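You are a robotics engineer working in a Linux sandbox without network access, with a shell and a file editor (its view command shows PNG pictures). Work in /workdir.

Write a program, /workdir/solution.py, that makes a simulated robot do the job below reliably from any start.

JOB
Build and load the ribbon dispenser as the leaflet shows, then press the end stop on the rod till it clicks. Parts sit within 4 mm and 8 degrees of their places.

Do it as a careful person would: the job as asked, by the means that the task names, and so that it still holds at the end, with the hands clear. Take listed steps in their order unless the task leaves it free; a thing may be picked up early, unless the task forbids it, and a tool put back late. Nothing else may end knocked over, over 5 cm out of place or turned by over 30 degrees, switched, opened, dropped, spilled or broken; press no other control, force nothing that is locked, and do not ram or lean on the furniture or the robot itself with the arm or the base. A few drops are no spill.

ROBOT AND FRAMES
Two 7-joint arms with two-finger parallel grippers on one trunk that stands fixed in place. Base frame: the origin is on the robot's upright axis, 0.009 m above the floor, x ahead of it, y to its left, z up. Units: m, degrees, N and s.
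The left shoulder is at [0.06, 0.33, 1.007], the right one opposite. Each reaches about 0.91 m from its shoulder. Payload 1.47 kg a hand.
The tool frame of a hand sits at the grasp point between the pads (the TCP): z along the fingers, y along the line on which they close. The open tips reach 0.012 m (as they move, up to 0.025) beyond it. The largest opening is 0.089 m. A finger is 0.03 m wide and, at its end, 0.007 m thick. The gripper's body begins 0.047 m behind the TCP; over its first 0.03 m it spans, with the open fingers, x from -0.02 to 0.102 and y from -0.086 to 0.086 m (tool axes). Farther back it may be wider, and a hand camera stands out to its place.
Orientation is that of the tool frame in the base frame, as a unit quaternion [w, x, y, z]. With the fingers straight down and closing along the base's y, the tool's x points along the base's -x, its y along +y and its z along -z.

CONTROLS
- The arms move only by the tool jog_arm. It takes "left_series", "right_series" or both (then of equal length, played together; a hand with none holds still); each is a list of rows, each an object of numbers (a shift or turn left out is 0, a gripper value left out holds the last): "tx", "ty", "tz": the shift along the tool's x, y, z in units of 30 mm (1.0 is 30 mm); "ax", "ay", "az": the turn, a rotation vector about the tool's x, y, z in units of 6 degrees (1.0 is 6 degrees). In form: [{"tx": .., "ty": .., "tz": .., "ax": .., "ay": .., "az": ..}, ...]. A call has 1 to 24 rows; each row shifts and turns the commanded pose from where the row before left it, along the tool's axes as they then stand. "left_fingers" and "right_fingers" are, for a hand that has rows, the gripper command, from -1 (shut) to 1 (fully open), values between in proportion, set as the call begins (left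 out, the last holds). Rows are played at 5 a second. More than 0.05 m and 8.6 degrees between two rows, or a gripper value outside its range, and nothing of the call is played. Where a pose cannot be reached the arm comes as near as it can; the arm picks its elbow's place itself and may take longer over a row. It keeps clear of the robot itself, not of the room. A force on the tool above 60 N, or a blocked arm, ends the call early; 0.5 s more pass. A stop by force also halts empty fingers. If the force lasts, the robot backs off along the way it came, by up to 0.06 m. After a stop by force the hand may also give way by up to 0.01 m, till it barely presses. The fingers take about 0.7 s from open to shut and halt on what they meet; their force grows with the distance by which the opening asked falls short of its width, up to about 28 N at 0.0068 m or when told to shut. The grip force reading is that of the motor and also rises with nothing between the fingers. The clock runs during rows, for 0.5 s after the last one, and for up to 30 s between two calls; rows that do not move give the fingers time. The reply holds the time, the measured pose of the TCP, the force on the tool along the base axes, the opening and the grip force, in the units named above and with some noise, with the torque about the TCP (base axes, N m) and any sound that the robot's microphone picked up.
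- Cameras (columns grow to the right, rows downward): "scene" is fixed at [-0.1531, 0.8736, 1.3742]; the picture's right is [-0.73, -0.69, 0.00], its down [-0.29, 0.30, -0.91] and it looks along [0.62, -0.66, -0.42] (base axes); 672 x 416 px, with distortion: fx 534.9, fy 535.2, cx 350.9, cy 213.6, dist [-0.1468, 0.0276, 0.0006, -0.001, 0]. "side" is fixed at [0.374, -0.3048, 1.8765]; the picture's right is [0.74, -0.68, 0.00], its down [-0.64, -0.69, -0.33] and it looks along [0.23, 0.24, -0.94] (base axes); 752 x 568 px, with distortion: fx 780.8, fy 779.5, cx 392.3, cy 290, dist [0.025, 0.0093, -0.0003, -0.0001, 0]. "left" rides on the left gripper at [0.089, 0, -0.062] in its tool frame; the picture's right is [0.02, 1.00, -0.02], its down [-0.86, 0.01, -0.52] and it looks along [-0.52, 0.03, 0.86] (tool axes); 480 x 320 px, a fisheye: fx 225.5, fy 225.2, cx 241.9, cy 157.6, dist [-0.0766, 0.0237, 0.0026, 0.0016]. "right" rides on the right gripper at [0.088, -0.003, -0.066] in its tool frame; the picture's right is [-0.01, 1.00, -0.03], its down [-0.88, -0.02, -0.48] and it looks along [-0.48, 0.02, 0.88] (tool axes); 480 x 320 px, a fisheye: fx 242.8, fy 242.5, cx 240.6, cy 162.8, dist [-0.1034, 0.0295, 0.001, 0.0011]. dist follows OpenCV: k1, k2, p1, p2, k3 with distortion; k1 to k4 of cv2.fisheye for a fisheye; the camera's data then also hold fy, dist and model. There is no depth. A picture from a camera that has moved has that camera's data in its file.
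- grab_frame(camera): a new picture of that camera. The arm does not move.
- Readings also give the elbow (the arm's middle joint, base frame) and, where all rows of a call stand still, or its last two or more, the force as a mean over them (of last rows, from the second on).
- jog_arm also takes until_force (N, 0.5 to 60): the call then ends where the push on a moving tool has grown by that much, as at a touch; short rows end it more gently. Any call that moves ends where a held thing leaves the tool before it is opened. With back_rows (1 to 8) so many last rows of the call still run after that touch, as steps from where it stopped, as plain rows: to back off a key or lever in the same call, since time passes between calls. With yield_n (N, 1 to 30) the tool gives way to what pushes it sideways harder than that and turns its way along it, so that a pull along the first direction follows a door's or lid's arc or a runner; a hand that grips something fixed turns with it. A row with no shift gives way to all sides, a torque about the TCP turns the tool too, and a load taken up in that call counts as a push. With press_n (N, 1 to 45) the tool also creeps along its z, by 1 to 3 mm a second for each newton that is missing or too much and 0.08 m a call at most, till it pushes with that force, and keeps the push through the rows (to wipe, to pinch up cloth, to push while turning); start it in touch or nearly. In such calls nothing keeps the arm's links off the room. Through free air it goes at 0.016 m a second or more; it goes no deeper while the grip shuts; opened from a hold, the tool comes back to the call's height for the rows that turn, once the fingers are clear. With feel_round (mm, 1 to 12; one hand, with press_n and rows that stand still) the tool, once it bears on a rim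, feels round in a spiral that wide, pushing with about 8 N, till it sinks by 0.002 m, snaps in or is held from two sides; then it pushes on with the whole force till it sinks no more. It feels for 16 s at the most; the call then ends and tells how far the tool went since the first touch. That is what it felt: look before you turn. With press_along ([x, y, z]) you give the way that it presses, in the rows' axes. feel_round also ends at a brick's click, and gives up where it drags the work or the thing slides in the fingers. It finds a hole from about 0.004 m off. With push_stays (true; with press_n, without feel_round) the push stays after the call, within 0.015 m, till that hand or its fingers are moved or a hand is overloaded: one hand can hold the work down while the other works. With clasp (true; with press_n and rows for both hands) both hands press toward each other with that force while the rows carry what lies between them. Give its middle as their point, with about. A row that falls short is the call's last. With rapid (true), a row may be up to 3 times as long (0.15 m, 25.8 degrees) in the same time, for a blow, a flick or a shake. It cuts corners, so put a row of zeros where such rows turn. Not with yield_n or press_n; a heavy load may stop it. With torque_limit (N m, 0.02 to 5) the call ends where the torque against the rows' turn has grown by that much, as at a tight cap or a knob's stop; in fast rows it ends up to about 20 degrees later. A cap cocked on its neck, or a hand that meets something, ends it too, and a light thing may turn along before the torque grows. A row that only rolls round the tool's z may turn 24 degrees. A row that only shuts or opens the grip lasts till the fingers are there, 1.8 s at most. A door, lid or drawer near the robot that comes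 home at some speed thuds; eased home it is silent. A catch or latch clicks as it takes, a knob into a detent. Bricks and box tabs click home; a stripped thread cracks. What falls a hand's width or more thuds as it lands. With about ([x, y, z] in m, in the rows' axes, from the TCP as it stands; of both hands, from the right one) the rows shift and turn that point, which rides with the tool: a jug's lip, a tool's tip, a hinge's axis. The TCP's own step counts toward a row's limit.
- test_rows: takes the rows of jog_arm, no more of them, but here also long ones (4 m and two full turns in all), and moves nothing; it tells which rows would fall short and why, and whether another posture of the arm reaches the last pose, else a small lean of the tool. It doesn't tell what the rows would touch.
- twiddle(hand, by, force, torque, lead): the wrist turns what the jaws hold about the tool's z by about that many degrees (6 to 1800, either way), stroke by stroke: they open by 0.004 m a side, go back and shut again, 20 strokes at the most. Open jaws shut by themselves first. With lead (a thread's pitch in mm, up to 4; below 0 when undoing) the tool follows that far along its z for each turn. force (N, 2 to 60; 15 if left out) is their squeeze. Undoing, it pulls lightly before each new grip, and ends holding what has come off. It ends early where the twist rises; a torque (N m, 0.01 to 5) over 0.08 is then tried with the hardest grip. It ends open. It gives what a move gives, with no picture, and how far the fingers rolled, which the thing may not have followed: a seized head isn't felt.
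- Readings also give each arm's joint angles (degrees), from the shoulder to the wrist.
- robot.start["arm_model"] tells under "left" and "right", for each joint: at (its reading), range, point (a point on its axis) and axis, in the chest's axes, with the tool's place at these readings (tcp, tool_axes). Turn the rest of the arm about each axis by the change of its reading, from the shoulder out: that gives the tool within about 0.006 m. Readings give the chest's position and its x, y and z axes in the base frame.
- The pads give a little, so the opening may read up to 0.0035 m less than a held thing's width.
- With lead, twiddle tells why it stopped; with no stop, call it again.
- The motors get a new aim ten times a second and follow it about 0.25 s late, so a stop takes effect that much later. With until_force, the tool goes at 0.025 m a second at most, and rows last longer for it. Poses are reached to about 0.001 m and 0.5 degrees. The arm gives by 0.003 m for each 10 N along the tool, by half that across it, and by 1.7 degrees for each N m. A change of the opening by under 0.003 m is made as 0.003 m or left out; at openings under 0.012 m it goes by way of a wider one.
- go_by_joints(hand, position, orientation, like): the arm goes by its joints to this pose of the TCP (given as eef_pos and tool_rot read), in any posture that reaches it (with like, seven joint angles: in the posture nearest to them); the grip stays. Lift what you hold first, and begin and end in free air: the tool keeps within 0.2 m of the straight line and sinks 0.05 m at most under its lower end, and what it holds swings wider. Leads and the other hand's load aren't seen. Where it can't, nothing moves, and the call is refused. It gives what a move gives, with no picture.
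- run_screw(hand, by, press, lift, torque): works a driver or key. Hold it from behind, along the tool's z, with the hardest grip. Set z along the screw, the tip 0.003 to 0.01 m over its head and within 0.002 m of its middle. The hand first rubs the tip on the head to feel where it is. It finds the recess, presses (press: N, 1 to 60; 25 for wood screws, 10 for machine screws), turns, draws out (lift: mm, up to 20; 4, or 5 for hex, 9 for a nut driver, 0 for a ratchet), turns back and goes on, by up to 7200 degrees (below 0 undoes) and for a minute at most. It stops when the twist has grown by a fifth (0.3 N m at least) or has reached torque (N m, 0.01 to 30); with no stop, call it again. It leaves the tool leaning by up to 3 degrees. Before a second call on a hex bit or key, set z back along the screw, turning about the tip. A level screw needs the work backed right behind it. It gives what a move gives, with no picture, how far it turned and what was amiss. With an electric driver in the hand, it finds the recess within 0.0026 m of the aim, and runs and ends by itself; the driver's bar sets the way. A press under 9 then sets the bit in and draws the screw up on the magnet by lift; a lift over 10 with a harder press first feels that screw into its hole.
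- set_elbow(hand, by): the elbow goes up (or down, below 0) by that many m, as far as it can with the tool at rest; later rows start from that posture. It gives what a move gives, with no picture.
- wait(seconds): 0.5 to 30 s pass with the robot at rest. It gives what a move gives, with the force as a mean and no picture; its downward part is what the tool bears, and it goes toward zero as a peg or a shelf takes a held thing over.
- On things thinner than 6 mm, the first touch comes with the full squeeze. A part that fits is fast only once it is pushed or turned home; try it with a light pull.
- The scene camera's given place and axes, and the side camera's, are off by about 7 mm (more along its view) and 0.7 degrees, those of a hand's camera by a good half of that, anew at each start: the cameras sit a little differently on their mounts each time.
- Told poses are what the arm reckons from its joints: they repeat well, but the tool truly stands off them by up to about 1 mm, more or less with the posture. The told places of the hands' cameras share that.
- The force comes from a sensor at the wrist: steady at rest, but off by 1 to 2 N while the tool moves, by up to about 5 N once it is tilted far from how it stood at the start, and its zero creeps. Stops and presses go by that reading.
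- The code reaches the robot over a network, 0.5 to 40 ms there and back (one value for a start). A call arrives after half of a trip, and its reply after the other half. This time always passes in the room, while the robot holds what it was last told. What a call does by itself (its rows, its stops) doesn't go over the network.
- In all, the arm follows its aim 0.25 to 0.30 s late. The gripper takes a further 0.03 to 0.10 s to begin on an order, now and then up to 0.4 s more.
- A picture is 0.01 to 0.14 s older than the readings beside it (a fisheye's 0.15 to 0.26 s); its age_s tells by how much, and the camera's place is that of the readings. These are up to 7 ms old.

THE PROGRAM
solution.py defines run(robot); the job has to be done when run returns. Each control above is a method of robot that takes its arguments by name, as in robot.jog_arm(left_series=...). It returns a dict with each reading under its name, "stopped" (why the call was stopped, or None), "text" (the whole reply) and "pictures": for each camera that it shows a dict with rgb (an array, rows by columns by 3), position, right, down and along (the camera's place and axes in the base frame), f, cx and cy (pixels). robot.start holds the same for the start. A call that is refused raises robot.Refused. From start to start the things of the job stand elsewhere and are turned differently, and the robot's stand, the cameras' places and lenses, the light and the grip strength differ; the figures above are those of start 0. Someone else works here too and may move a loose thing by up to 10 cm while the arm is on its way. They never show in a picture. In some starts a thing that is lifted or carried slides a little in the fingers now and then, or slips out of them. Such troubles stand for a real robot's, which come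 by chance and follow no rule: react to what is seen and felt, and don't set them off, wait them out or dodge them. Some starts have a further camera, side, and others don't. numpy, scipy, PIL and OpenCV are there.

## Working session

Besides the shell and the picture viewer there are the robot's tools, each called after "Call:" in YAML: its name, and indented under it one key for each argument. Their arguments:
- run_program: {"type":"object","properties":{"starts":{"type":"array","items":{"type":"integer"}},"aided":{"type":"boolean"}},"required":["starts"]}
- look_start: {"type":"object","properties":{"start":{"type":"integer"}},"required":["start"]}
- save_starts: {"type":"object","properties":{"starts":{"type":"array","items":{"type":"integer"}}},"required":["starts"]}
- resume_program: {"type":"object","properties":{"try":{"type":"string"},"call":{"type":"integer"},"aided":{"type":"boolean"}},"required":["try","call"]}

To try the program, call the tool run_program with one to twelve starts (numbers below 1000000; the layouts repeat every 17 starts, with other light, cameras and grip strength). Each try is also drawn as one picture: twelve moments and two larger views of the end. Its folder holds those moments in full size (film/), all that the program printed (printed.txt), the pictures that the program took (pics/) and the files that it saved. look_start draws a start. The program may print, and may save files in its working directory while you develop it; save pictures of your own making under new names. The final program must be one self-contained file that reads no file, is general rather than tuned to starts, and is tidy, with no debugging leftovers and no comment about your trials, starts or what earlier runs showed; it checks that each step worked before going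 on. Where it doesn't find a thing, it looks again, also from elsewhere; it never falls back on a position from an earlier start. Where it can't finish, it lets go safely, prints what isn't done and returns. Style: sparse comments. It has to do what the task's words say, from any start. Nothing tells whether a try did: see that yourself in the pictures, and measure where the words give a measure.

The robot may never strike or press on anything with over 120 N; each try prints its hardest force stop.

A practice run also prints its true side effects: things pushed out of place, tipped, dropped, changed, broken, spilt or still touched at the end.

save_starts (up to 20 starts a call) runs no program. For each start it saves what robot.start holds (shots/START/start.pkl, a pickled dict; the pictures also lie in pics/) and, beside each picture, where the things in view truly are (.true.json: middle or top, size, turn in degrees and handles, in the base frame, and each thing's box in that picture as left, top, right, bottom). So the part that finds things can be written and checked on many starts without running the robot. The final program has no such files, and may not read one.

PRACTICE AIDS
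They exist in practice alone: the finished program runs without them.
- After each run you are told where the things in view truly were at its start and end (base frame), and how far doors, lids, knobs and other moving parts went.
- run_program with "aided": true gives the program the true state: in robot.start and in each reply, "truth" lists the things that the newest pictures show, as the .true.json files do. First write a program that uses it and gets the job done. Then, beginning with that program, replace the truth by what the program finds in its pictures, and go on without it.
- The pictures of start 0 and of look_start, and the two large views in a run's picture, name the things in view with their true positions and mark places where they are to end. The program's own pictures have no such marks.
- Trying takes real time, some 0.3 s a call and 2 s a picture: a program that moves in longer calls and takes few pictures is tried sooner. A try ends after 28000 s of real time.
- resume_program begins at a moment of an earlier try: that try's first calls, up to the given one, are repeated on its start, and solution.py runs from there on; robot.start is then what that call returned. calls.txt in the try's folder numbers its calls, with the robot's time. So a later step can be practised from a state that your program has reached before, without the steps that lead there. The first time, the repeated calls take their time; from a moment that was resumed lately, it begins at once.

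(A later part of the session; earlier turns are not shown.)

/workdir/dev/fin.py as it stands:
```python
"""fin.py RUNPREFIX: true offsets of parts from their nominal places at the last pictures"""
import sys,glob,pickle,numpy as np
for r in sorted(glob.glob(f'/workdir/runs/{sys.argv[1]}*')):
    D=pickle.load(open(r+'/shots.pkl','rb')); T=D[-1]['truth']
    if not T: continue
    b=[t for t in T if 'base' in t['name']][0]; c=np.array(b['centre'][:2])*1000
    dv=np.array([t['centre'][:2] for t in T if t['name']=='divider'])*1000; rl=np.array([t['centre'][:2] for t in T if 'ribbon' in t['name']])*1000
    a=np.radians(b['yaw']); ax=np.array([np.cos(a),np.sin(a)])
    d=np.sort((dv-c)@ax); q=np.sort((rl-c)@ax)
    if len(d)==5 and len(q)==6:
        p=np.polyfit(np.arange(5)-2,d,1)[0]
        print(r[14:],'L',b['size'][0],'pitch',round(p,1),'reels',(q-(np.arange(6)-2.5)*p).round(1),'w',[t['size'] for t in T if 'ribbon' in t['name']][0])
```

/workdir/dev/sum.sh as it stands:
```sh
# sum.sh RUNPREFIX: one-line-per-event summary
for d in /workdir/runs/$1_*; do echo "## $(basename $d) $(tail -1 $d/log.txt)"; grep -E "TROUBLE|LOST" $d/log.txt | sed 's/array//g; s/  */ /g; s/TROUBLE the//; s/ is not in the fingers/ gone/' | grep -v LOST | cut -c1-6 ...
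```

Call:
run_program:
  starts: [55,66,67,68,69,70,71,72,73,74,75,76]
  aided: true

```text
start 55: the program ran to its end; ended at 1195 s after 792 calls; force stops 0; side effects: none; picture: runs/027_start55/film.png
truly, at the start (base frame, m): dispenser base middle [0.724, -0.052, 0.738], turned 57.0 degrees; blue ribbon reel middle [0.763, 0.134, 0.742], turned -10.0 degrees; orange ribbon reel middle [0.658, 0.142, 0.741], turned 41.0 degrees; purple ribbon reel middle [0.771, 0.239, 0.742], turned 46.0 degrees; yellow ribbon reel middle [0.666, 0.247, 0.742], turned 52.0 degrees; red ribbon reel middle [0.767, 0.187, 0.741], turned 51.0 degrees; green ribbon reel middle [0.662, 0.195, 0.742], turned -8.0 degrees; divider middle [0.698, -0.297, 0.736], turned 89.0 degrees; divider middle [0.675, -0.372, 0.736], turned 97.0 degrees; divider middle [0.696, -0.399, 0.736], turned 88.0 degrees; divider middle [0.698, -0.427, 0.736], turned 73.0 degrees; divider middle [0.697, -0.505, 0.736], turned 101.0 degrees; dispenser rod middle [0.619, -0.396, 0.73], turned 16.0 degrees; end stop middle [0.569, -0.326, 0.727], turned 178.0 degrees; divider tray middle [0.634, -0.396, 0.72], turned -92.0 degrees; note card middle [0.492, 0.861, 0.75], turned -3.0 degrees
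truly, at the end (base frame, m): dispenser base middle [0.623, -0.065, 0.738], turned -88.0 degrees; blue ribbon reel middle [0.62, 0.013, 0.748], turned -178.0 degrees; orange ribbon reel middle [0.621, -0.018, 0.748], turned -178.0 degrees; purple ribbon reel middle [0.623, -0.05, 0.748], turned -178.0 degrees; yellow ribbon reel middle [0.624, -0.082, 0.748], turned 2.0 degrees; red ribbon reel middle [0.625, -0.109, 0.748], turned 2.0 degrees; green ribbon reel middle [0.626, -0.141, 0.748], turned 2.0 degrees; divider middle [0.626, -0.127, 0.742], turned 92.0 degrees; divider middle [0.624, -0.096, 0.742], turned 92.0 degrees; divider middle [0.623, -0.065, 0.742], turned 92.0 degrees; divider middle [0.621, -0.034, 0.742], turned 92.0 degrees; divider middle [0.62, -0.003, 0.742], turned 92.0 degrees; dispenser rod middle [0.623, -0.071, 0.748], turned 2.0 degrees; end stop middle [0.618, 0.047, 0.748], turned 2.0 degrees; divider tray middle [0.636, -0.399, 0.72], turned -93.0 degrees; reel tray middle [0.715, 0.191, 0.721], turned -94.0 degrees

start 66: the program ran to its end; ended at 996 s after 676 calls; force stops 0; side effects: none; picture: runs/027_start66/film.png
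truly, at the start (base frame, m): dispenser base middle [0.735, -0.127, 0.757], turned -139.0 degrees; red ribbon reel middle [0.66, 0.056, 0.76], turned -96.0 degrees; orange ribbon reel middle [0.774, 0.146, 0.761], turned 48.0 degrees; yellow ribbon reel middle [0.77, 0.092, 0.761], turned -4.0 degrees; green ribbon reel middle [0.667, 0.153, 0.761], turned 51.0 degrees; purple ribbon reel middle [0.756, 0.016, 0.76], turned -10.0 degrees; blue ribbon reel middle [0.663, 0.1, 0.761], turned -4.0 degrees; divider middle [0.709, -0.392, 0.755], turned 57.0 degrees; divider middle [0.695, -0.457, 0.755], turned 71.0 degrees; divider middle [0.689, -0.486, 0.755], turned 67.0 degrees; divider middle [0.653, -0.557, 0.755], turned 59.0 degrees; divider middle [0.64, -0.599, 0.755], turned 63.0 degrees; dispenser rod middle [0.607, -0.473, 0.749], turned -79.0 degrees; end stop middle [0.578, -0.391, 0.746], turned 160.0 degrees; divider tray middle [0.62, -0.478, 0.739], turned -109.0 degrees; note card middle [0.474, 0.793, 0.769], turned -6.0 degrees
truly, at the end (base frame, m): dispenser base middle [0.599, -0.205, 0.757], turned -90.0 degrees; red ribbon reel middle [0.6, -0.125, 0.767], turned 180.0 degrees; orange ribbon reel middle [0.6, -0.157, 0.768], turned 180.0 degrees; yellow ribbon reel middle [0.6, -0.19, 0.768], turned 0.0 degrees; green ribbon reel middle [0.599, -0.222, 0.767], turned 180.0 degrees; purple ribbon reel middle [0.599, -0.253, 0.768], turned 180.0 degrees; blue ribbon reel middle [0.599, -0.284, 0.768], turned 180.0 degrees; divider middle [0.6, -0.268, 0.762], turned 90.0 degrees; divider middle [0.6, -0.237, 0.762], turned 90.0 degrees; divider middle [0.599, -0.206, 0.762], turned 90.0 degrees; divider middle [0.599, -0.174, 0.762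], turned 90.0 degrees; divider middle [0.6, -0.143, 0.762], turned 90.0 degrees; dispenser rod middle [0.599, -0.212, 0.768], turned 0.0 degrees; end stop middle [0.599, -0.092, 0.768], turned -180.0 degrees; divider tray middle [0.62, -0.478, 0.739], turned -109.0 degrees; powdered card middle [0.586, 0.766, 0.769], turned -15.0 degrees

start 67: the program ran to its end; ended at 1175 s after 812 calls; force stops 0; side effects: none; picture: runs/027_start67/film.png
truly, at the start (base frame, m): dispenser base middle [0.695, 0.057, 0.743], turned 179.0 degrees; blue ribbon reel middle [0.716, 0.239, 0.747], turned 9.0 degrees; orange ribbon reel middle [0.594, 0.327, 0.747], turned 11.0 degrees; purple ribbon reel middle [0.612, 0.216, 0.747], turned 37.0 degrees; yellow ribbon reel middle [0.699, 0.343, 0.747], turned -8.0 degrees; red ribbon reel middle [0.707, 0.291, 0.747], turned -5.0 degrees; green ribbon reel middle [0.603, 0.274, 0.746], turned 117.0 degrees; divider middle [0.809, -0.166, 0.741], turned 62.0 degrees; divider middle [0.773, -0.212, 0.741], turned 73.0 degrees; divider middle [0.77, -0.254, 0.741], turned 95.0 degrees; divider middle [0.765, -0.302, 0.741], turned 78.0 degrees; divider middle [0.739, -0.377, 0.741], turned 71.0 degrees; dispenser rod middle [0.701, -0.253, 0.735], turned -76.0 degrees; end stop middle [0.666, -0.174, 0.732], turned 166.0 degrees; reel tray middle [0.655, 0.283, 0.726], turned -81.0 degrees; divider tray middle [0.715, -0.257, 0.725], turned -105.0 degrees
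truly, at the end (base frame, m): dispenser base middle [0.62, 0.027, 0.743], turned -90.0 degrees; blue ribbon reel middle [0.619, 0.104, 0.753], turned -180.0 degrees; orange ribbon reel middle [0.62, 0.073, 0.753], turned 0.0 degrees; purple ribbon reel middle [0.62, 0.042, 0.753], turned 0.0 degrees; yellow ribbon reel middle [0.62, 0.01, 0.753], turned 0.0 degrees; red ribbon reel middle [0.62, -0.019, 0.753], turned -180.0 degrees; green ribbon reel middle [0.62, -0.051, 0.753], turned 0.0 degrees; divider middle [0.621, -0.003, 0.747], turned 90.0 degrees; divider middle [0.621, -0.034, 0.747], turned 90.0 degrees; divider middle [0.62, 0.027, 0.747], turned 90.0 degrees; divider middle [0.62, 0.058, 0.747], turned 90.0 degrees; divider middle [0.62, 0.089, 0.747], turned 90.0 degrees; dispenser rod middle [0.62, 0.021, 0.754], turned 0.0 degrees; end stop middle [0.619, 0.14, 0.754], turned -180.0 degrees; reel tray middle [0.655, 0.283, 0.726], turned -81.0 degrees; divider tray middle [0.715, -0.258, 0.725], turned -105.0 degrees

start 68: the program ran to its end; ended at 1021 s after 667 calls; force stops 0; side effects: none; picture: runs/027_start68/film.png
truly, at the start (base frame, m): dispenser base middle [0.705, 0.038, 0.738], turned -153.0 degrees; green ribbon reel middle [0.593, 0.262, 0.741], turned 32.0 degrees; orange ribbon reel middle [0.652, 0.359, 0.741], turned 26.0 degrees; purple ribbon reel middle [0.565, 0.305, 0.74], turned -72.0 degrees; red ribbon reel middle [0.679, 0.316, 0.742], turned 83.0 degrees; blue ribbon reel middle [0.706, 0.273, 0.742], turned 88.0 degrees; yellow ribbon reel middle [0.62, 0.218, 0.74], turned -41.0 degrees; divider middle [0.771, -0.167, 0.735], turned 80.0 degrees; divider middle [0.758, -0.224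, 0.735], turned 87.0 degrees; divider middle [0.761, -0.268, 0.735], turned 95.0 degrees; divider middle [0.748, -0.293, 0.735], turned 80.0 degrees; divider middle [0.731, -0.352, 0.735], turned 79.0 degrees; dispenser rod middle [0.682, -0.238, 0.73], turned -56.0 degrees; end stop middle [0.644, -0.166, 0.727], turned -10.0 degrees; reel tray middle [0.636, 0.289, 0.721], turned -58.0 degrees
truly, at the end (base frame, m): dispenser base middle [0.623, 0.021, 0.738], turned -91.0 degrees; green ribbon reel middle [0.624, 0.095, 0.748], turned -1.0 degrees; orange ribbon reel middle [0.624, 0.065, 0.748], turned -1.0 degrees; purple ribbon reel middle [0.623, 0.038, 0.747], turned 179.0 degrees; red ribbon reel middle [0.623, 0.007, 0.747], turned -1.0 degrees; blue ribbon reel middle [0.623, -0.024, 0.747], turned -1.0 degrees; yellow ribbon reel middle [0.622, -0.053, 0.747], turned -1.0 degrees; divider middle [0.623, -0.038, 0.742], turned 89.0 degrees; divider middle [0.623, -0.008, 0.742], turned 89.0 degrees; divider middle [0.624, 0.022, 0.742], turned 89.0 degrees; divider middle [0.624, 0.051, 0.742], turned 89.0 degrees; divider middle [0.624, 0.081, 0.742], turned 89.0 degrees; dispenser rod middle [0.622, 0.016, 0.748], turned 179.0 degrees; end stop middle [0.623, 0.13, 0.748], turned 179.0 degrees; reel tray middle [0.636, 0.289, 0.721], turned -58.0 degrees; divider tray middle [0.697, -0.24, 0.72], turned -100.0 degrees

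start 69: the program ran to its end; ended at 1042 s after 713 calls; force stops 0; side effects: none; picture: runs/027_start69/film.png
truly, at the start (base frame, m): dispenser base middle [0.743, 0.033, 0.746], turned -39.0 degrees; yellow ribbon reel middle [0.64, 0.248, 0.75], turned 169.0 degrees; orange ribbon reel middle [0.761, 0.331, 0.749], turned -91.0 degrees; green ribbon reel middle [0.659, 0.35, 0.749], turned -168.0 degrees; purple ribbon reel middle [0.741, 0.229, 0.749], turned 170.0 degrees; red ribbon reel middle [0.751, 0.28, 0.75], turned 169.0 degrees; blue ribbon reel middle [0.649, 0.299, 0.75], turned 166.0 degrees; divider middle [0.734, -0.235, 0.744], turned 93.0 degrees; divider middle [0.746, -0.274, 0.744], turned 94.0 degrees; divider middle [0.74, -0.325, 0.744], turned 86.0 degrees; divider middle [0.764, -0.346, 0.744], turned 98.0 degrees; divider middle [0.771, -0.389, 0.744], turned 98.0 degrees; dispenser rod middle [0.684, -0.314, 0.739], turned -156.0 degrees; end stop middle [0.623, -0.256, 0.736], turned -172.0 degrees
truly, at the end (base frame, m): dispenser base middle [0.638, -0.009, 0.746], turned -90.0 degrees; yellow ribbon reel middle [0.639, 0.066, 0.757], turned 0.0 degrees; orange ribbon reel middle [0.639, 0.036, 0.756], turned 0.0 degrees; green ribbon reel middle [0.638, 0.006, 0.756], turned 0.0 degrees; purple ribbon reel middle [0.638, -0.025, 0.756], turned 0.0 degrees; red ribbon reel middle [0.638, -0.053, 0.756], turned 0.0 degrees; blue ribbon reel middle [0.638, -0.084, 0.757], turned 0.0 degrees; divider middle [0.639, -0.069, 0.75], turned 90.0 degrees; divider middle [0.639, -0.04, 0.75], turned 90.0 degrees; divider middle [0.638, 0.021, 0.75], turned 90.0 degrees; divider middle [0.638,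 0.051, 0.75], turned 90.0 degrees; divider middle [0.638, -0.01, 0.75], turned 90.0 degrees; dispenser rod middle [0.638, -0.015, 0.757], turned 0.0 degrees; end stop middle [0.638, 0.1, 0.757], turned 180.0 degrees; divider tray middle [0.696, -0.312, 0.729], turned -82.0 degrees; reel tray middle [0.7, 0.289, 0.729], turned -101.0 degrees

start 70: the program ran to its end; ended at 1174 s after 793 calls; force stops 0; side effects: none; picture: runs/027_start70/film.png
truly, at the start (base frame, m): dispenser base middle [0.744, 0.057, 0.744], turned -142.0 degrees; blue ribbon reel middle [0.741, 0.387, 0.748], turned -175.0 degrees; orange ribbon reel middle [0.632, 0.377, 0.748], turned -175.0 degrees; green ribbon reel middle [0.642, 0.268, 0.748], turned -170.0 degrees; yellow ribbon reel middle [0.746, 0.333, 0.747], turned -71.0 degrees; red ribbon reel middle [0.637, 0.323, 0.747], turned -77.0 degrees; purple ribbon reel middle [0.751, 0.278, 0.748], turned -175.0 degrees; divider middle [0.749, -0.077, 0.742], turned 88.0 degrees; divider middle [0.762, -0.164, 0.742], turned 89.0 degrees; divider middle [0.764, -0.191, 0.742], turned 91.0 degrees; divider middle [0.76, -0.214, 0.742], turned 96.0 degrees; divider middle [0.751, -0.267, 0.742], turned 91.0 degrees; dispenser rod middle [0.684, -0.192, 0.736], turned -163.0 degrees; end stop middle [0.628, -0.123, 0.733], turned -180.0 degrees; note card middle [0.336, 0.947, 0.755], turned 5.0 degrees; divider tray middle [0.699, -0.192, 0.725], turned -89.0 degrees
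truly, at the end (base frame, m): dispenser base middle [0.619, 0.06, 0.744], turned -90.0 degrees; blue ribbon reel middle [0.62, 0.141, 0.754], turned 180.0 degrees; orange ribbon reel middle [0.62, 0.108, 0.755], turned 180.0 degrees; green ribbon reel middle [0.62, 0.075, 0.754], turned 0.0 degrees; yellow ribbon reel middle [0.619, 0.044, 0.754], turned 180.0 degrees; red ribbon reel middle [0.619, 0.014, 0.754], turned 180.0 degrees; purple ribbon reel middle [0.619, -0.02, 0.754], turned 180.0 degrees; divider middle [0.62, -0.003, 0.749], turned 90.0 degrees; divider middle [0.62, 0.029, 0.749], turned 90.0 degrees; divider middle [0.62, 0.124, 0.749], turned 90.0 degrees; divider middle [0.62, 0.092, 0.749], turned 90.0 degrees; divider middle [0.62, 0.061, 0.749], turned 90.0 degrees; dispenser rod middle [0.619, 0.053, 0.755], turned 180.0 degrees; end stop middle [0.62, 0.176, 0.755], turned 0.0 degrees; reel tray middle [0.692, 0.328, 0.726], turned -85.0 degrees; divider tray middle [0.7, -0.192, 0.725], turned -90.0 degrees

start 71: the program ran to its end; ended at 1051 s after 737 calls; force stops 0; side effects: none; picture: runs/027_start71/film.png
truly, at the start (base frame, m): dispenser base middle [0.661, 0.165, 0.749], turned -27.0 degrees; red ribbon reel middle [0.694, 0.415, 0.752], turned 84.0 degrees; orange ribbon reel middle [0.704, 0.313, 0.753], turned -175.0 degrees; green ribbon reel middle [0.699, 0.364, 0.753], turned 118.0 degrees; purple ribbon reel middle [0.597, 0.353, 0.754], turned -88.0 degrees; blue ribbon reel middle [0.592, 0.404, 0.753], turned -77.0 degrees; yellow ribbon reel middle [0.602, 0.302, 0.753], turned -175.0 degrees; divider middle [0.733, -0.127, 0.747], turned 85.0 degrees; divider middle [0.732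, -0.173, 0.747], turned 85.0 degrees; divider middle [0.728, -0.215, 0.747], turned 83.0 degrees; divider middle [0.716, -0.248, 0.747], turned 75.0 degrees; divider middle [0.713, -0.298, 0.747], turned 97.0 degrees; dispenser rod middle [0.658, -0.224, 0.742], turned -16.0 degrees; end stop middle [0.611, -0.156, 0.739], turned 175.0 degrees; reel tray middle [0.648, 0.358, 0.733], turned -84.0 degrees
truly, at the end (base frame, m): dispenser base middle [0.602, 0.053, 0.749], turned -91.0 degrees; red ribbon reel middle [0.603, 0.128, 0.759], turned -1.0 degrees; orange ribbon reel middle [0.603, 0.1, 0.759], turned -1.0 degrees; green ribbon reel middle [0.602, 0.067, 0.759], turned -1.0 degrees; purple ribbon reel middle [0.602, 0.04, 0.759], turned -1.0 degrees; blue ribbon reel middle [0.601, 0.008, 0.759], turned 179.0 degrees; yellow ribbon reel middle [0.601, -0.022, 0.759], turned -1.0 degrees; divider middle [0.601, -0.006, 0.754], turned 89.0 degrees; divider middle [0.601, 0.024, 0.754], turned 89.0 degrees; divider middle [0.602, 0.053, 0.754], turned 89.0 degrees; divider middle [0.602, 0.083, 0.754], turned 89.0 degrees; divider middle [0.603, 0.113, 0.754], turned 89.0 degrees; dispenser rod middle [0.601, 0.046, 0.76], turned 179.0 degrees; end stop middle [0.603, 0.161, 0.76], turned 179.0 degrees; reel tray middle [0.648, 0.358, 0.733], turned -84.0 degrees; divider tray middle [0.673, -0.226, 0.732], turned -94.0 degrees

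start 72: the program ran to its end; ended at 1071 s after 729 calls; force stops 0; side effects: none; picture: runs/027_start72/film.png
truly, at the start (base frame, m): dispenser base middle [0.724, -0.052, 0.738], turned 57.0 degrees; blue ribbon reel middle [0.763, 0.134, 0.742], turned -10.0 degrees; orange ribbon reel middle [0.658, 0.142, 0.741], turned 41.0 degrees; purple ribbon reel middle [0.771, 0.239, 0.742], turned 46.0 degrees; yellow ribbon reel middle [0.666, 0.247, 0.742], turned 52.0 degrees; red ribbon reel middle [0.767, 0.187, 0.741], turned 51.0 degrees; green ribbon reel middle [0.662, 0.195, 0.742], turned -8.0 degrees; divider middle [0.698, -0.297, 0.736], turned 89.0 degrees; divider middle [0.675, -0.372, 0.736], turned 97.0 degrees; divider middle [0.696, -0.399, 0.736], turned 88.0 degrees; divider middle [0.698, -0.427, 0.736], turned 73.0 degrees; divider middle [0.697, -0.505, 0.736], turned 101.0 degrees; dispenser rod middle [0.619, -0.396, 0.73], turned 16.0 degrees; end stop middle [0.569, -0.326, 0.727], turned 178.0 degrees; note card middle [0.492, 0.861, 0.75], turned -3.0 degrees; powdered card middle [0.605, 0.841, 0.75], turned -12.0 degrees
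truly, at the end (base frame, m): dispenser base middle [0.62, -0.112, 0.738], turned -90.0 degrees; blue ribbon reel middle [0.619, -0.033, 0.748], turned -180.0 degrees; orange ribbon reel middle [0.619, -0.066, 0.748], turned 0.0 degrees; purple ribbon reel middle [0.62, -0.097, 0.748], turned -180.0 degrees; yellow ribbon reel middle [0.62, -0.128, 0.748], turned 0.0 degrees; red ribbon reel middle [0.62, -0.158, 0.748], turned 0.0 degrees; green ribbon reel middle [0.62, -0.188, 0.748], turned 0.0 degrees; divider middle [0.621, -0.174, 0.742], turned 90.0 degrees; divider middle [0.62, -0.143, 0.742], turned 90.0 degrees; divider middle [0.62, -0.112, 0.742], turned 90.0 degrees; divider middle [0.62, -0.081, 0.742], turned 90.0 degrees; divider middle [0.62, -0.05, 0.742], turned 90.0 degrees; dispenser rod middle [0.62, -0.118, 0.748], turned -179.0 degrees; end stop middle [0.619, 0.0, 0.748], turned 1.0 degrees; divider tray middle [0.634, -0.396, 0.72], turned -92.0 degrees; reel tray middle [0.715, 0.191, 0.721], turned -94.0 degrees

start 73: the program ran to its end; ended at 1015 s after 706 calls; force stops 0; side effects: none; picture: runs/027_start73/film.png
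truly, at the start (base frame, m): dispenser base middle [0.683, 0.142, 0.755], turned -16.0 degrees; yellow ribbon reel middle [0.681, 0.347, 0.759], turned -106.0 degrees; orange ribbon reel middle [0.768, 0.266, 0.759], turned -111.0 degrees; green ribbon reel middle [0.783, 0.317, 0.758], turned 56.0 degrees; purple ribbon reel middle [0.666, 0.296, 0.758], turned 72.0 degrees; red ribbon reel middle [0.697, 0.398, 0.759], turned 22.0 degrees; blue ribbon reel middle [0.799, 0.368, 0.759], turned -133.0 degrees; divider middle [0.711, -0.192, 0.753], turned 67.0 degrees; divider middle [0.68, -0.252, 0.753], turned 64.0 degrees; divider middle [0.676, -0.274, 0.753], turned 67.0 degrees; divider middle [0.649, -0.328, 0.753], turned 76.0 degrees; divider middle [0.62, -0.372, 0.753], turned 79.0 degrees; dispenser rod middle [0.605, -0.244, 0.748], turned -82.0 degrees; end stop middle [0.582, -0.161, 0.745], turned 157.0 degrees; divider tray middle [0.618, -0.25, 0.737], turned -113.0 degrees
truly, at the end (base frame, m): dispenser base middle [0.623, 0.042, 0.755], turned -89.0 degrees; yellow ribbon reel middle [0.622, 0.12, 0.765], turned 1.0 degrees; orange ribbon reel middle [0.622, 0.089, 0.765], turned -179.0 degrees; green ribbon reel middle [0.623, 0.057, 0.765], turned -179.0 degrees; purple ribbon reel middle [0.624, 0.026, 0.765], turned 1.0 degrees; red ribbon reel middle [0.624, -0.004, 0.765], turned 1.0 degrees; blue ribbon reel middle [0.625, -0.036, 0.765], turned -179.0 degrees; divider middle [0.625, -0.021, 0.76], turned 91.0 degrees; divider middle [0.623, 0.073, 0.76], turned 91.0 degrees; divider middle [0.623, 0.104, 0.76], turned 91.0 degrees; divider middle [0.624, 0.011, 0.76], turned 91.0 degrees; divider middle [0.624, 0.042, 0.76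], turned 91.0 degrees; dispenser rod middle [0.623, 0.036, 0.766], turned 1.0 degrees; end stop middle [0.62, 0.155, 0.766], turned -179.0 degrees; divider tray middle [0.617, -0.248, 0.737], turned -112.0 degrees; reel tray middle [0.732, 0.332, 0.738], turned -107.0 degrees

start 74: the program ran to its end; ended at 1091 s after 750 calls; force stops 0; side effects: none; picture: runs/027_start74/film.png
truly, at the start (base frame, m): dispenser base middle [0.729, 0.123, 0.741], turned 110.0 degrees; red ribbon reel middle [0.711, 0.452, 0.745], turned 92.0 degrees; orange ribbon reel middle [0.728, 0.309, 0.744], turned -124.0 degrees; yellow ribbon reel middle [0.759, 0.349, 0.745], turned 141.0 degrees; green ribbon reel middle [0.679, 0.412, 0.745], turned 146.0 degrees; purple ribbon reel middle [0.791, 0.389, 0.744], turned -143.0 degrees; blue ribbon reel middle [0.648, 0.372, 0.745], turned 85.0 degrees; divider middle [0.677, -0.128, 0.739], turned 97.0 degrees; divider middle [0.675, -0.151, 0.739], turned 89.0 degrees; divider middle [0.689, -0.226, 0.739], turned 93.0 degrees; divider middle [0.691, -0.255, 0.739], turned 97.0 degrees; divider middle [0.695, -0.316, 0.739], turned 84.0 degrees; dispenser rod middle [0.606, -0.225, 0.73], turned 103.0 degrees; end stop middle [0.555, -0.163, 0.731], turned -173.0 degrees; divider tray middle [0.627, -0.22, 0.724], turned -83.0 degrees
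truly, at the end (base frame, m): dispenser base middle [0.623, 0.024, 0.741], turned -89.0 degrees; red ribbon reel middle [0.622, 0.098, 0.752], turned 1.0 degrees; orange ribbon reel middle [0.622, 0.068, 0.751], turned -179.0 degrees; yellow ribbon reel middle [0.623, 0.038, 0.751], turned -179.0 degrees; green ribbon reel middle [0.623, 0.009, 0.751], turned -179.0 degrees; purple ribbon reel middle [0.624, -0.02, 0.751], turned -179.0 degrees; blue ribbon reel middle [0.624, -0.05, 0.751], turned 1.0 degrees; divider middle [0.623, 0.053, 0.746], turned 91.0 degrees; divider middle [0.622, 0.083, 0.746], turned 91.0 degrees; divider middle [0.624, -0.035, 0.746], turned 91.0 degrees; divider middle [0.624, -0.005, 0.746], turned 91.0 degrees; divider middle [0.624, 0.024, 0.746], turned 91.0 degrees; dispenser rod middle [0.622, 0.018, 0.752], turned 1.0 degrees; end stop middle [0.621, 0.132, 0.752], turned 1.0 degrees; reel tray middle [0.719, 0.381, 0.725], turned -128.0 degrees; divider tray middle [0.627, -0.22, 0.724], turned -84.0 degrees

start 75: the program ran to its end; ended at 1017 s after 703 calls; force stops 0; side effects: none; picture: runs/027_start75/film.png
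truly, at the start (base frame, m): dispenser base middle [0.705, 0.093, 0.741], turned 9.0 degrees; blue ribbon reel middle [0.571, 0.263, 0.745], turned 11.0 degrees; orange ribbon reel middle [0.653, 0.394, 0.744], turned -175.0 degrees; purple ribbon reel middle [0.563, 0.367, 0.745], turned 4.0 degrees; yellow ribbon reel middle [0.567, 0.315, 0.744], turned 111.0 degrees; red ribbon reel middle [0.675, 0.271, 0.745], turned -49.0 degrees; green ribbon reel middle [0.671, 0.323, 0.745], turned 12.0 degrees; divider middle [0.715, -0.103, 0.738], turned 115.0 degrees; divider middle [0.741, -0.143, 0.738], turned 114.0 degrees; divider middle [0.744, -0.19, 0.738], turned 121.0 degrees; divider middle [0.76, -0.221, 0.738], turned 109.0 degrees; divider middle [0.801, -0.294, 0.738], turned 105.0 degrees; dispenser rod middle [0.696, -0.229, 0.733], turned -36.0 degrees; end stop middle [0.62, -0.192, 0.73], turned -155.0 degrees; reel tray middle [0.619, 0.319, 0.724], turned -85.0 degrees
truly, at the end (base frame, m): dispenser base middle [0.622, 0.029, 0.741], turned -89.0 degrees; blue ribbon reel middle [0.621, 0.105, 0.751], turned 1.0 degrees; orange ribbon reel middle [0.622, 0.075, 0.751], turned -179.0 degrees; purple ribbon reel middle [0.622, 0.044, 0.751], turned -179.0 degrees; yellow ribbon reel middle [0.622, 0.014, 0.751], turned 1.0 degrees; red ribbon reel middle [0.623, -0.017, 0.751], turned -179.0 degrees; green ribbon reel middle [0.623, -0.047, 0.751], turned 1.0 degrees; divider middle [0.624, -0.032, 0.745], turned 91.0 degrees; divider middle [0.623, -0.001, 0.745], turned 91.0 degrees; divider middle [0.622, 0.029, 0.745], turned 91.0 degrees; divider middle [0.621, 0.059, 0.745], turned 91.0 degrees; divider middle [0.621, 0.09, 0.745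], turned 91.0 degrees; dispenser rod middle [0.621, 0.023, 0.751], turned 1.0 degrees; end stop middle [0.62, 0.14, 0.751], turned -179.0 degrees; reel tray middle [0.619, 0.319, 0.724], turned -85.0 degrees; divider tray middle [0.709, -0.223, 0.723], turned -64.0 degrees

start 76: the program ran to its end; ended at 1216 s after 831 calls; force stops 0; side effects: none; picture: runs/027_start76/film.png
truly, at the start (base frame, m): dispenser base middle [0.672, -0.05, 0.742], turned 88.0 degrees; blue ribbon reel middle [0.634, 0.224, 0.745], turned 0.0 degrees; orange ribbon reel middle [0.736, 0.219, 0.745], turned -61.0 degrees; green ribbon reel middle [0.632, 0.173, 0.744], turned 76.0 degrees; yellow ribbon reel middle [0.733, 0.168, 0.746], turned -45.0 degrees; red ribbon reel middle [0.637, 0.275, 0.744], turned -74.0 degrees; purple ribbon reel middle [0.738, 0.27, 0.745], turned 1.0 degrees; divider middle [0.688, -0.264, 0.739], turned 85.0 degrees; divider middle [0.705, -0.292, 0.739], turned 85.0 degrees; divider middle [0.701, -0.347, 0.739], turned 85.0 degrees; divider middle [0.68, -0.391, 0.739], turned 71.0 degrees; divider middle [0.693, -0.419, 0.739], turned 85.0 degrees; dispenser rod middle [0.627, -0.328, 0.734], turned -65.0 degrees; end stop middle [0.582, -0.259, 0.731], turned 175.0 degrees; divider tray middle [0.641, -0.329, 0.724], turned -95.0 degrees; powdered card middle [0.555, 0.873, 0.755], turned -12.0 degrees
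truly, at the end (base frame, m): dispenser base middle [0.649, -0.054, 0.742], turned -92.0 degrees; blue ribbon reel middle [0.651, 0.021, 0.751], turned -2.0 degrees; orange ribbon reel middle [0.651, -0.008, 0.751], turned -2.0 degrees; green ribbon reel middle [0.65, -0.038, 0.751], turned -2.0 degrees; yellow ribbon reel middle [0.649, -0.068, 0.751], turned -2.0 degrees; red ribbon reel middle [0.648, -0.098, 0.751], turned -2.0 degrees; purple ribbon reel middle [0.647, -0.127, 0.751], turned -2.0 degrees; divider middle [0.648, -0.113, 0.746], turned 88.0 degrees; divider middle [0.649, -0.083, 0.746], turned 88.0 degrees; divider middle [0.65, -0.054, 0.746], turned 88.0 degrees; divider middle [0.65, -0.024, 0.746], turned 88.0 degrees; divider middle [0.651, 0.006, 0.746], turned 88.0 degrees; dispenser rod middle [0.649, -0.059, 0.752], turned 178.0 degrees; end stop middle [0.652, 0.055, 0.752], turned 178.0 degrees; divider tray middle [0.642, -0.328, 0.724], turned -95.0 degrees; reel tray middle [0.685, 0.221, 0.725], turned -93.0 degrees
```

```bash
cd /workdir && bash dev/sum.sh 027 2>&1 | cut -c1-220 | head -120; python dev/fin.py 027
```

```text
## 027_start55 790 END True robot 1195 real 1378 cpu 159

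## 027_start66 674 END True robot 996 real 1107 cpu 66

## 027_start67 810 END True robot 1175 real 1256 cpu 125
595  stop gone ;640  stop gone ;

## 027_start68 665 END True robot 1021 real 1177 cpu 126

## 027_start69 711 END True robot 1042 real 1143 cpu 103
517  stop gone ;

## 027_start70 789 END True robot 1174 real 1383 cpu 198

## 027_start71 734 END True robot 1052 real 1199 cpu 81
330  red gone ;

## 027_start72 726 END True robot 1071 real 1193 cpu 94
94  base gone ;

## 027_start73 704 END True robot 1015 real 1163 cpu 103

## 027_start74 748 END True robot 1091 real 1191 cpu 100
95  base gone ;278  fingers met something beside the divider ;

## 027_start75 701 END True robot 1017 real 1160 cpu 104

## 027_start76 828 END True robot 1216 real 1418 cpu 124
667  right hand did not get to its pose ;

027_start55 L 0.198 pitch 31.0 reels [-0.5 -0.5  0.5  1.5 -2.5 -1.5] w [0.052, 0.052, 0.017]
027_start66 L 0.202 pitch 31.3 reels [-1.8 -1.   0.7  1.3  1.   0.8] w [0.053, 0.053, 0.018]
027_start67 L 0.198 pitch 30.7 reels [-0.3  0.   0.3  1.7 -0.   1.3] w [0.052, 0.052, 0.017]
027_start68 L 0.191 pitch 29.7 reels [ 0.2  0.5 -2.1 -0.9  0.4 -0.2] w [0.05, 0.05, 0.017]
027_start69 L 0.194 pitch 30.1 reels [ 0.2  0.1  0.   1.  -1.1 -0.2] w [0.051, 0.051, 0.017]
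027_start70 L 0.205 pitch 31.7 reels [-1.8 -0.5  0.8  0.2 -1.5  0.8] w [0.054, 0.054, 0.018]
027_start71 L 0.192 pitch 29.7 reels [-0.7 -2.5  0.9 -1.9  0.5  0.7] w [0.05, 0.05, 0.017]
027_start72 L 0.198 pitch 31.0 reels [-1.5  0.5  0.5  0.5 -0.5 -1.5] w [0.052, 0.052, 0.017]
027_start73 L 0.2 pitch 31.2 reels [ 0.  -0.2  0.6  0.4 -0.8  0. ] w [0.052, 0.052, 0.017]
027_start74 L 0.191 pitch 29.4 reels [-0.5  0.1  0.7  0.3 -0.1  0.5] w [0.05, 0.05, 0.017]
027_start75 L 0.195 pitch 30.4 reels [ 0.  -0.4  0.2 -0.2  0.4 -0. ] w [0.051, 0.051, 0.017]
027_start76 L 0.191 pitch 29.7 reels [-0.8 -1.5 -1.2 -0.9 -0.6 -1.2] w [0.05, 0.05, 0.017]
```

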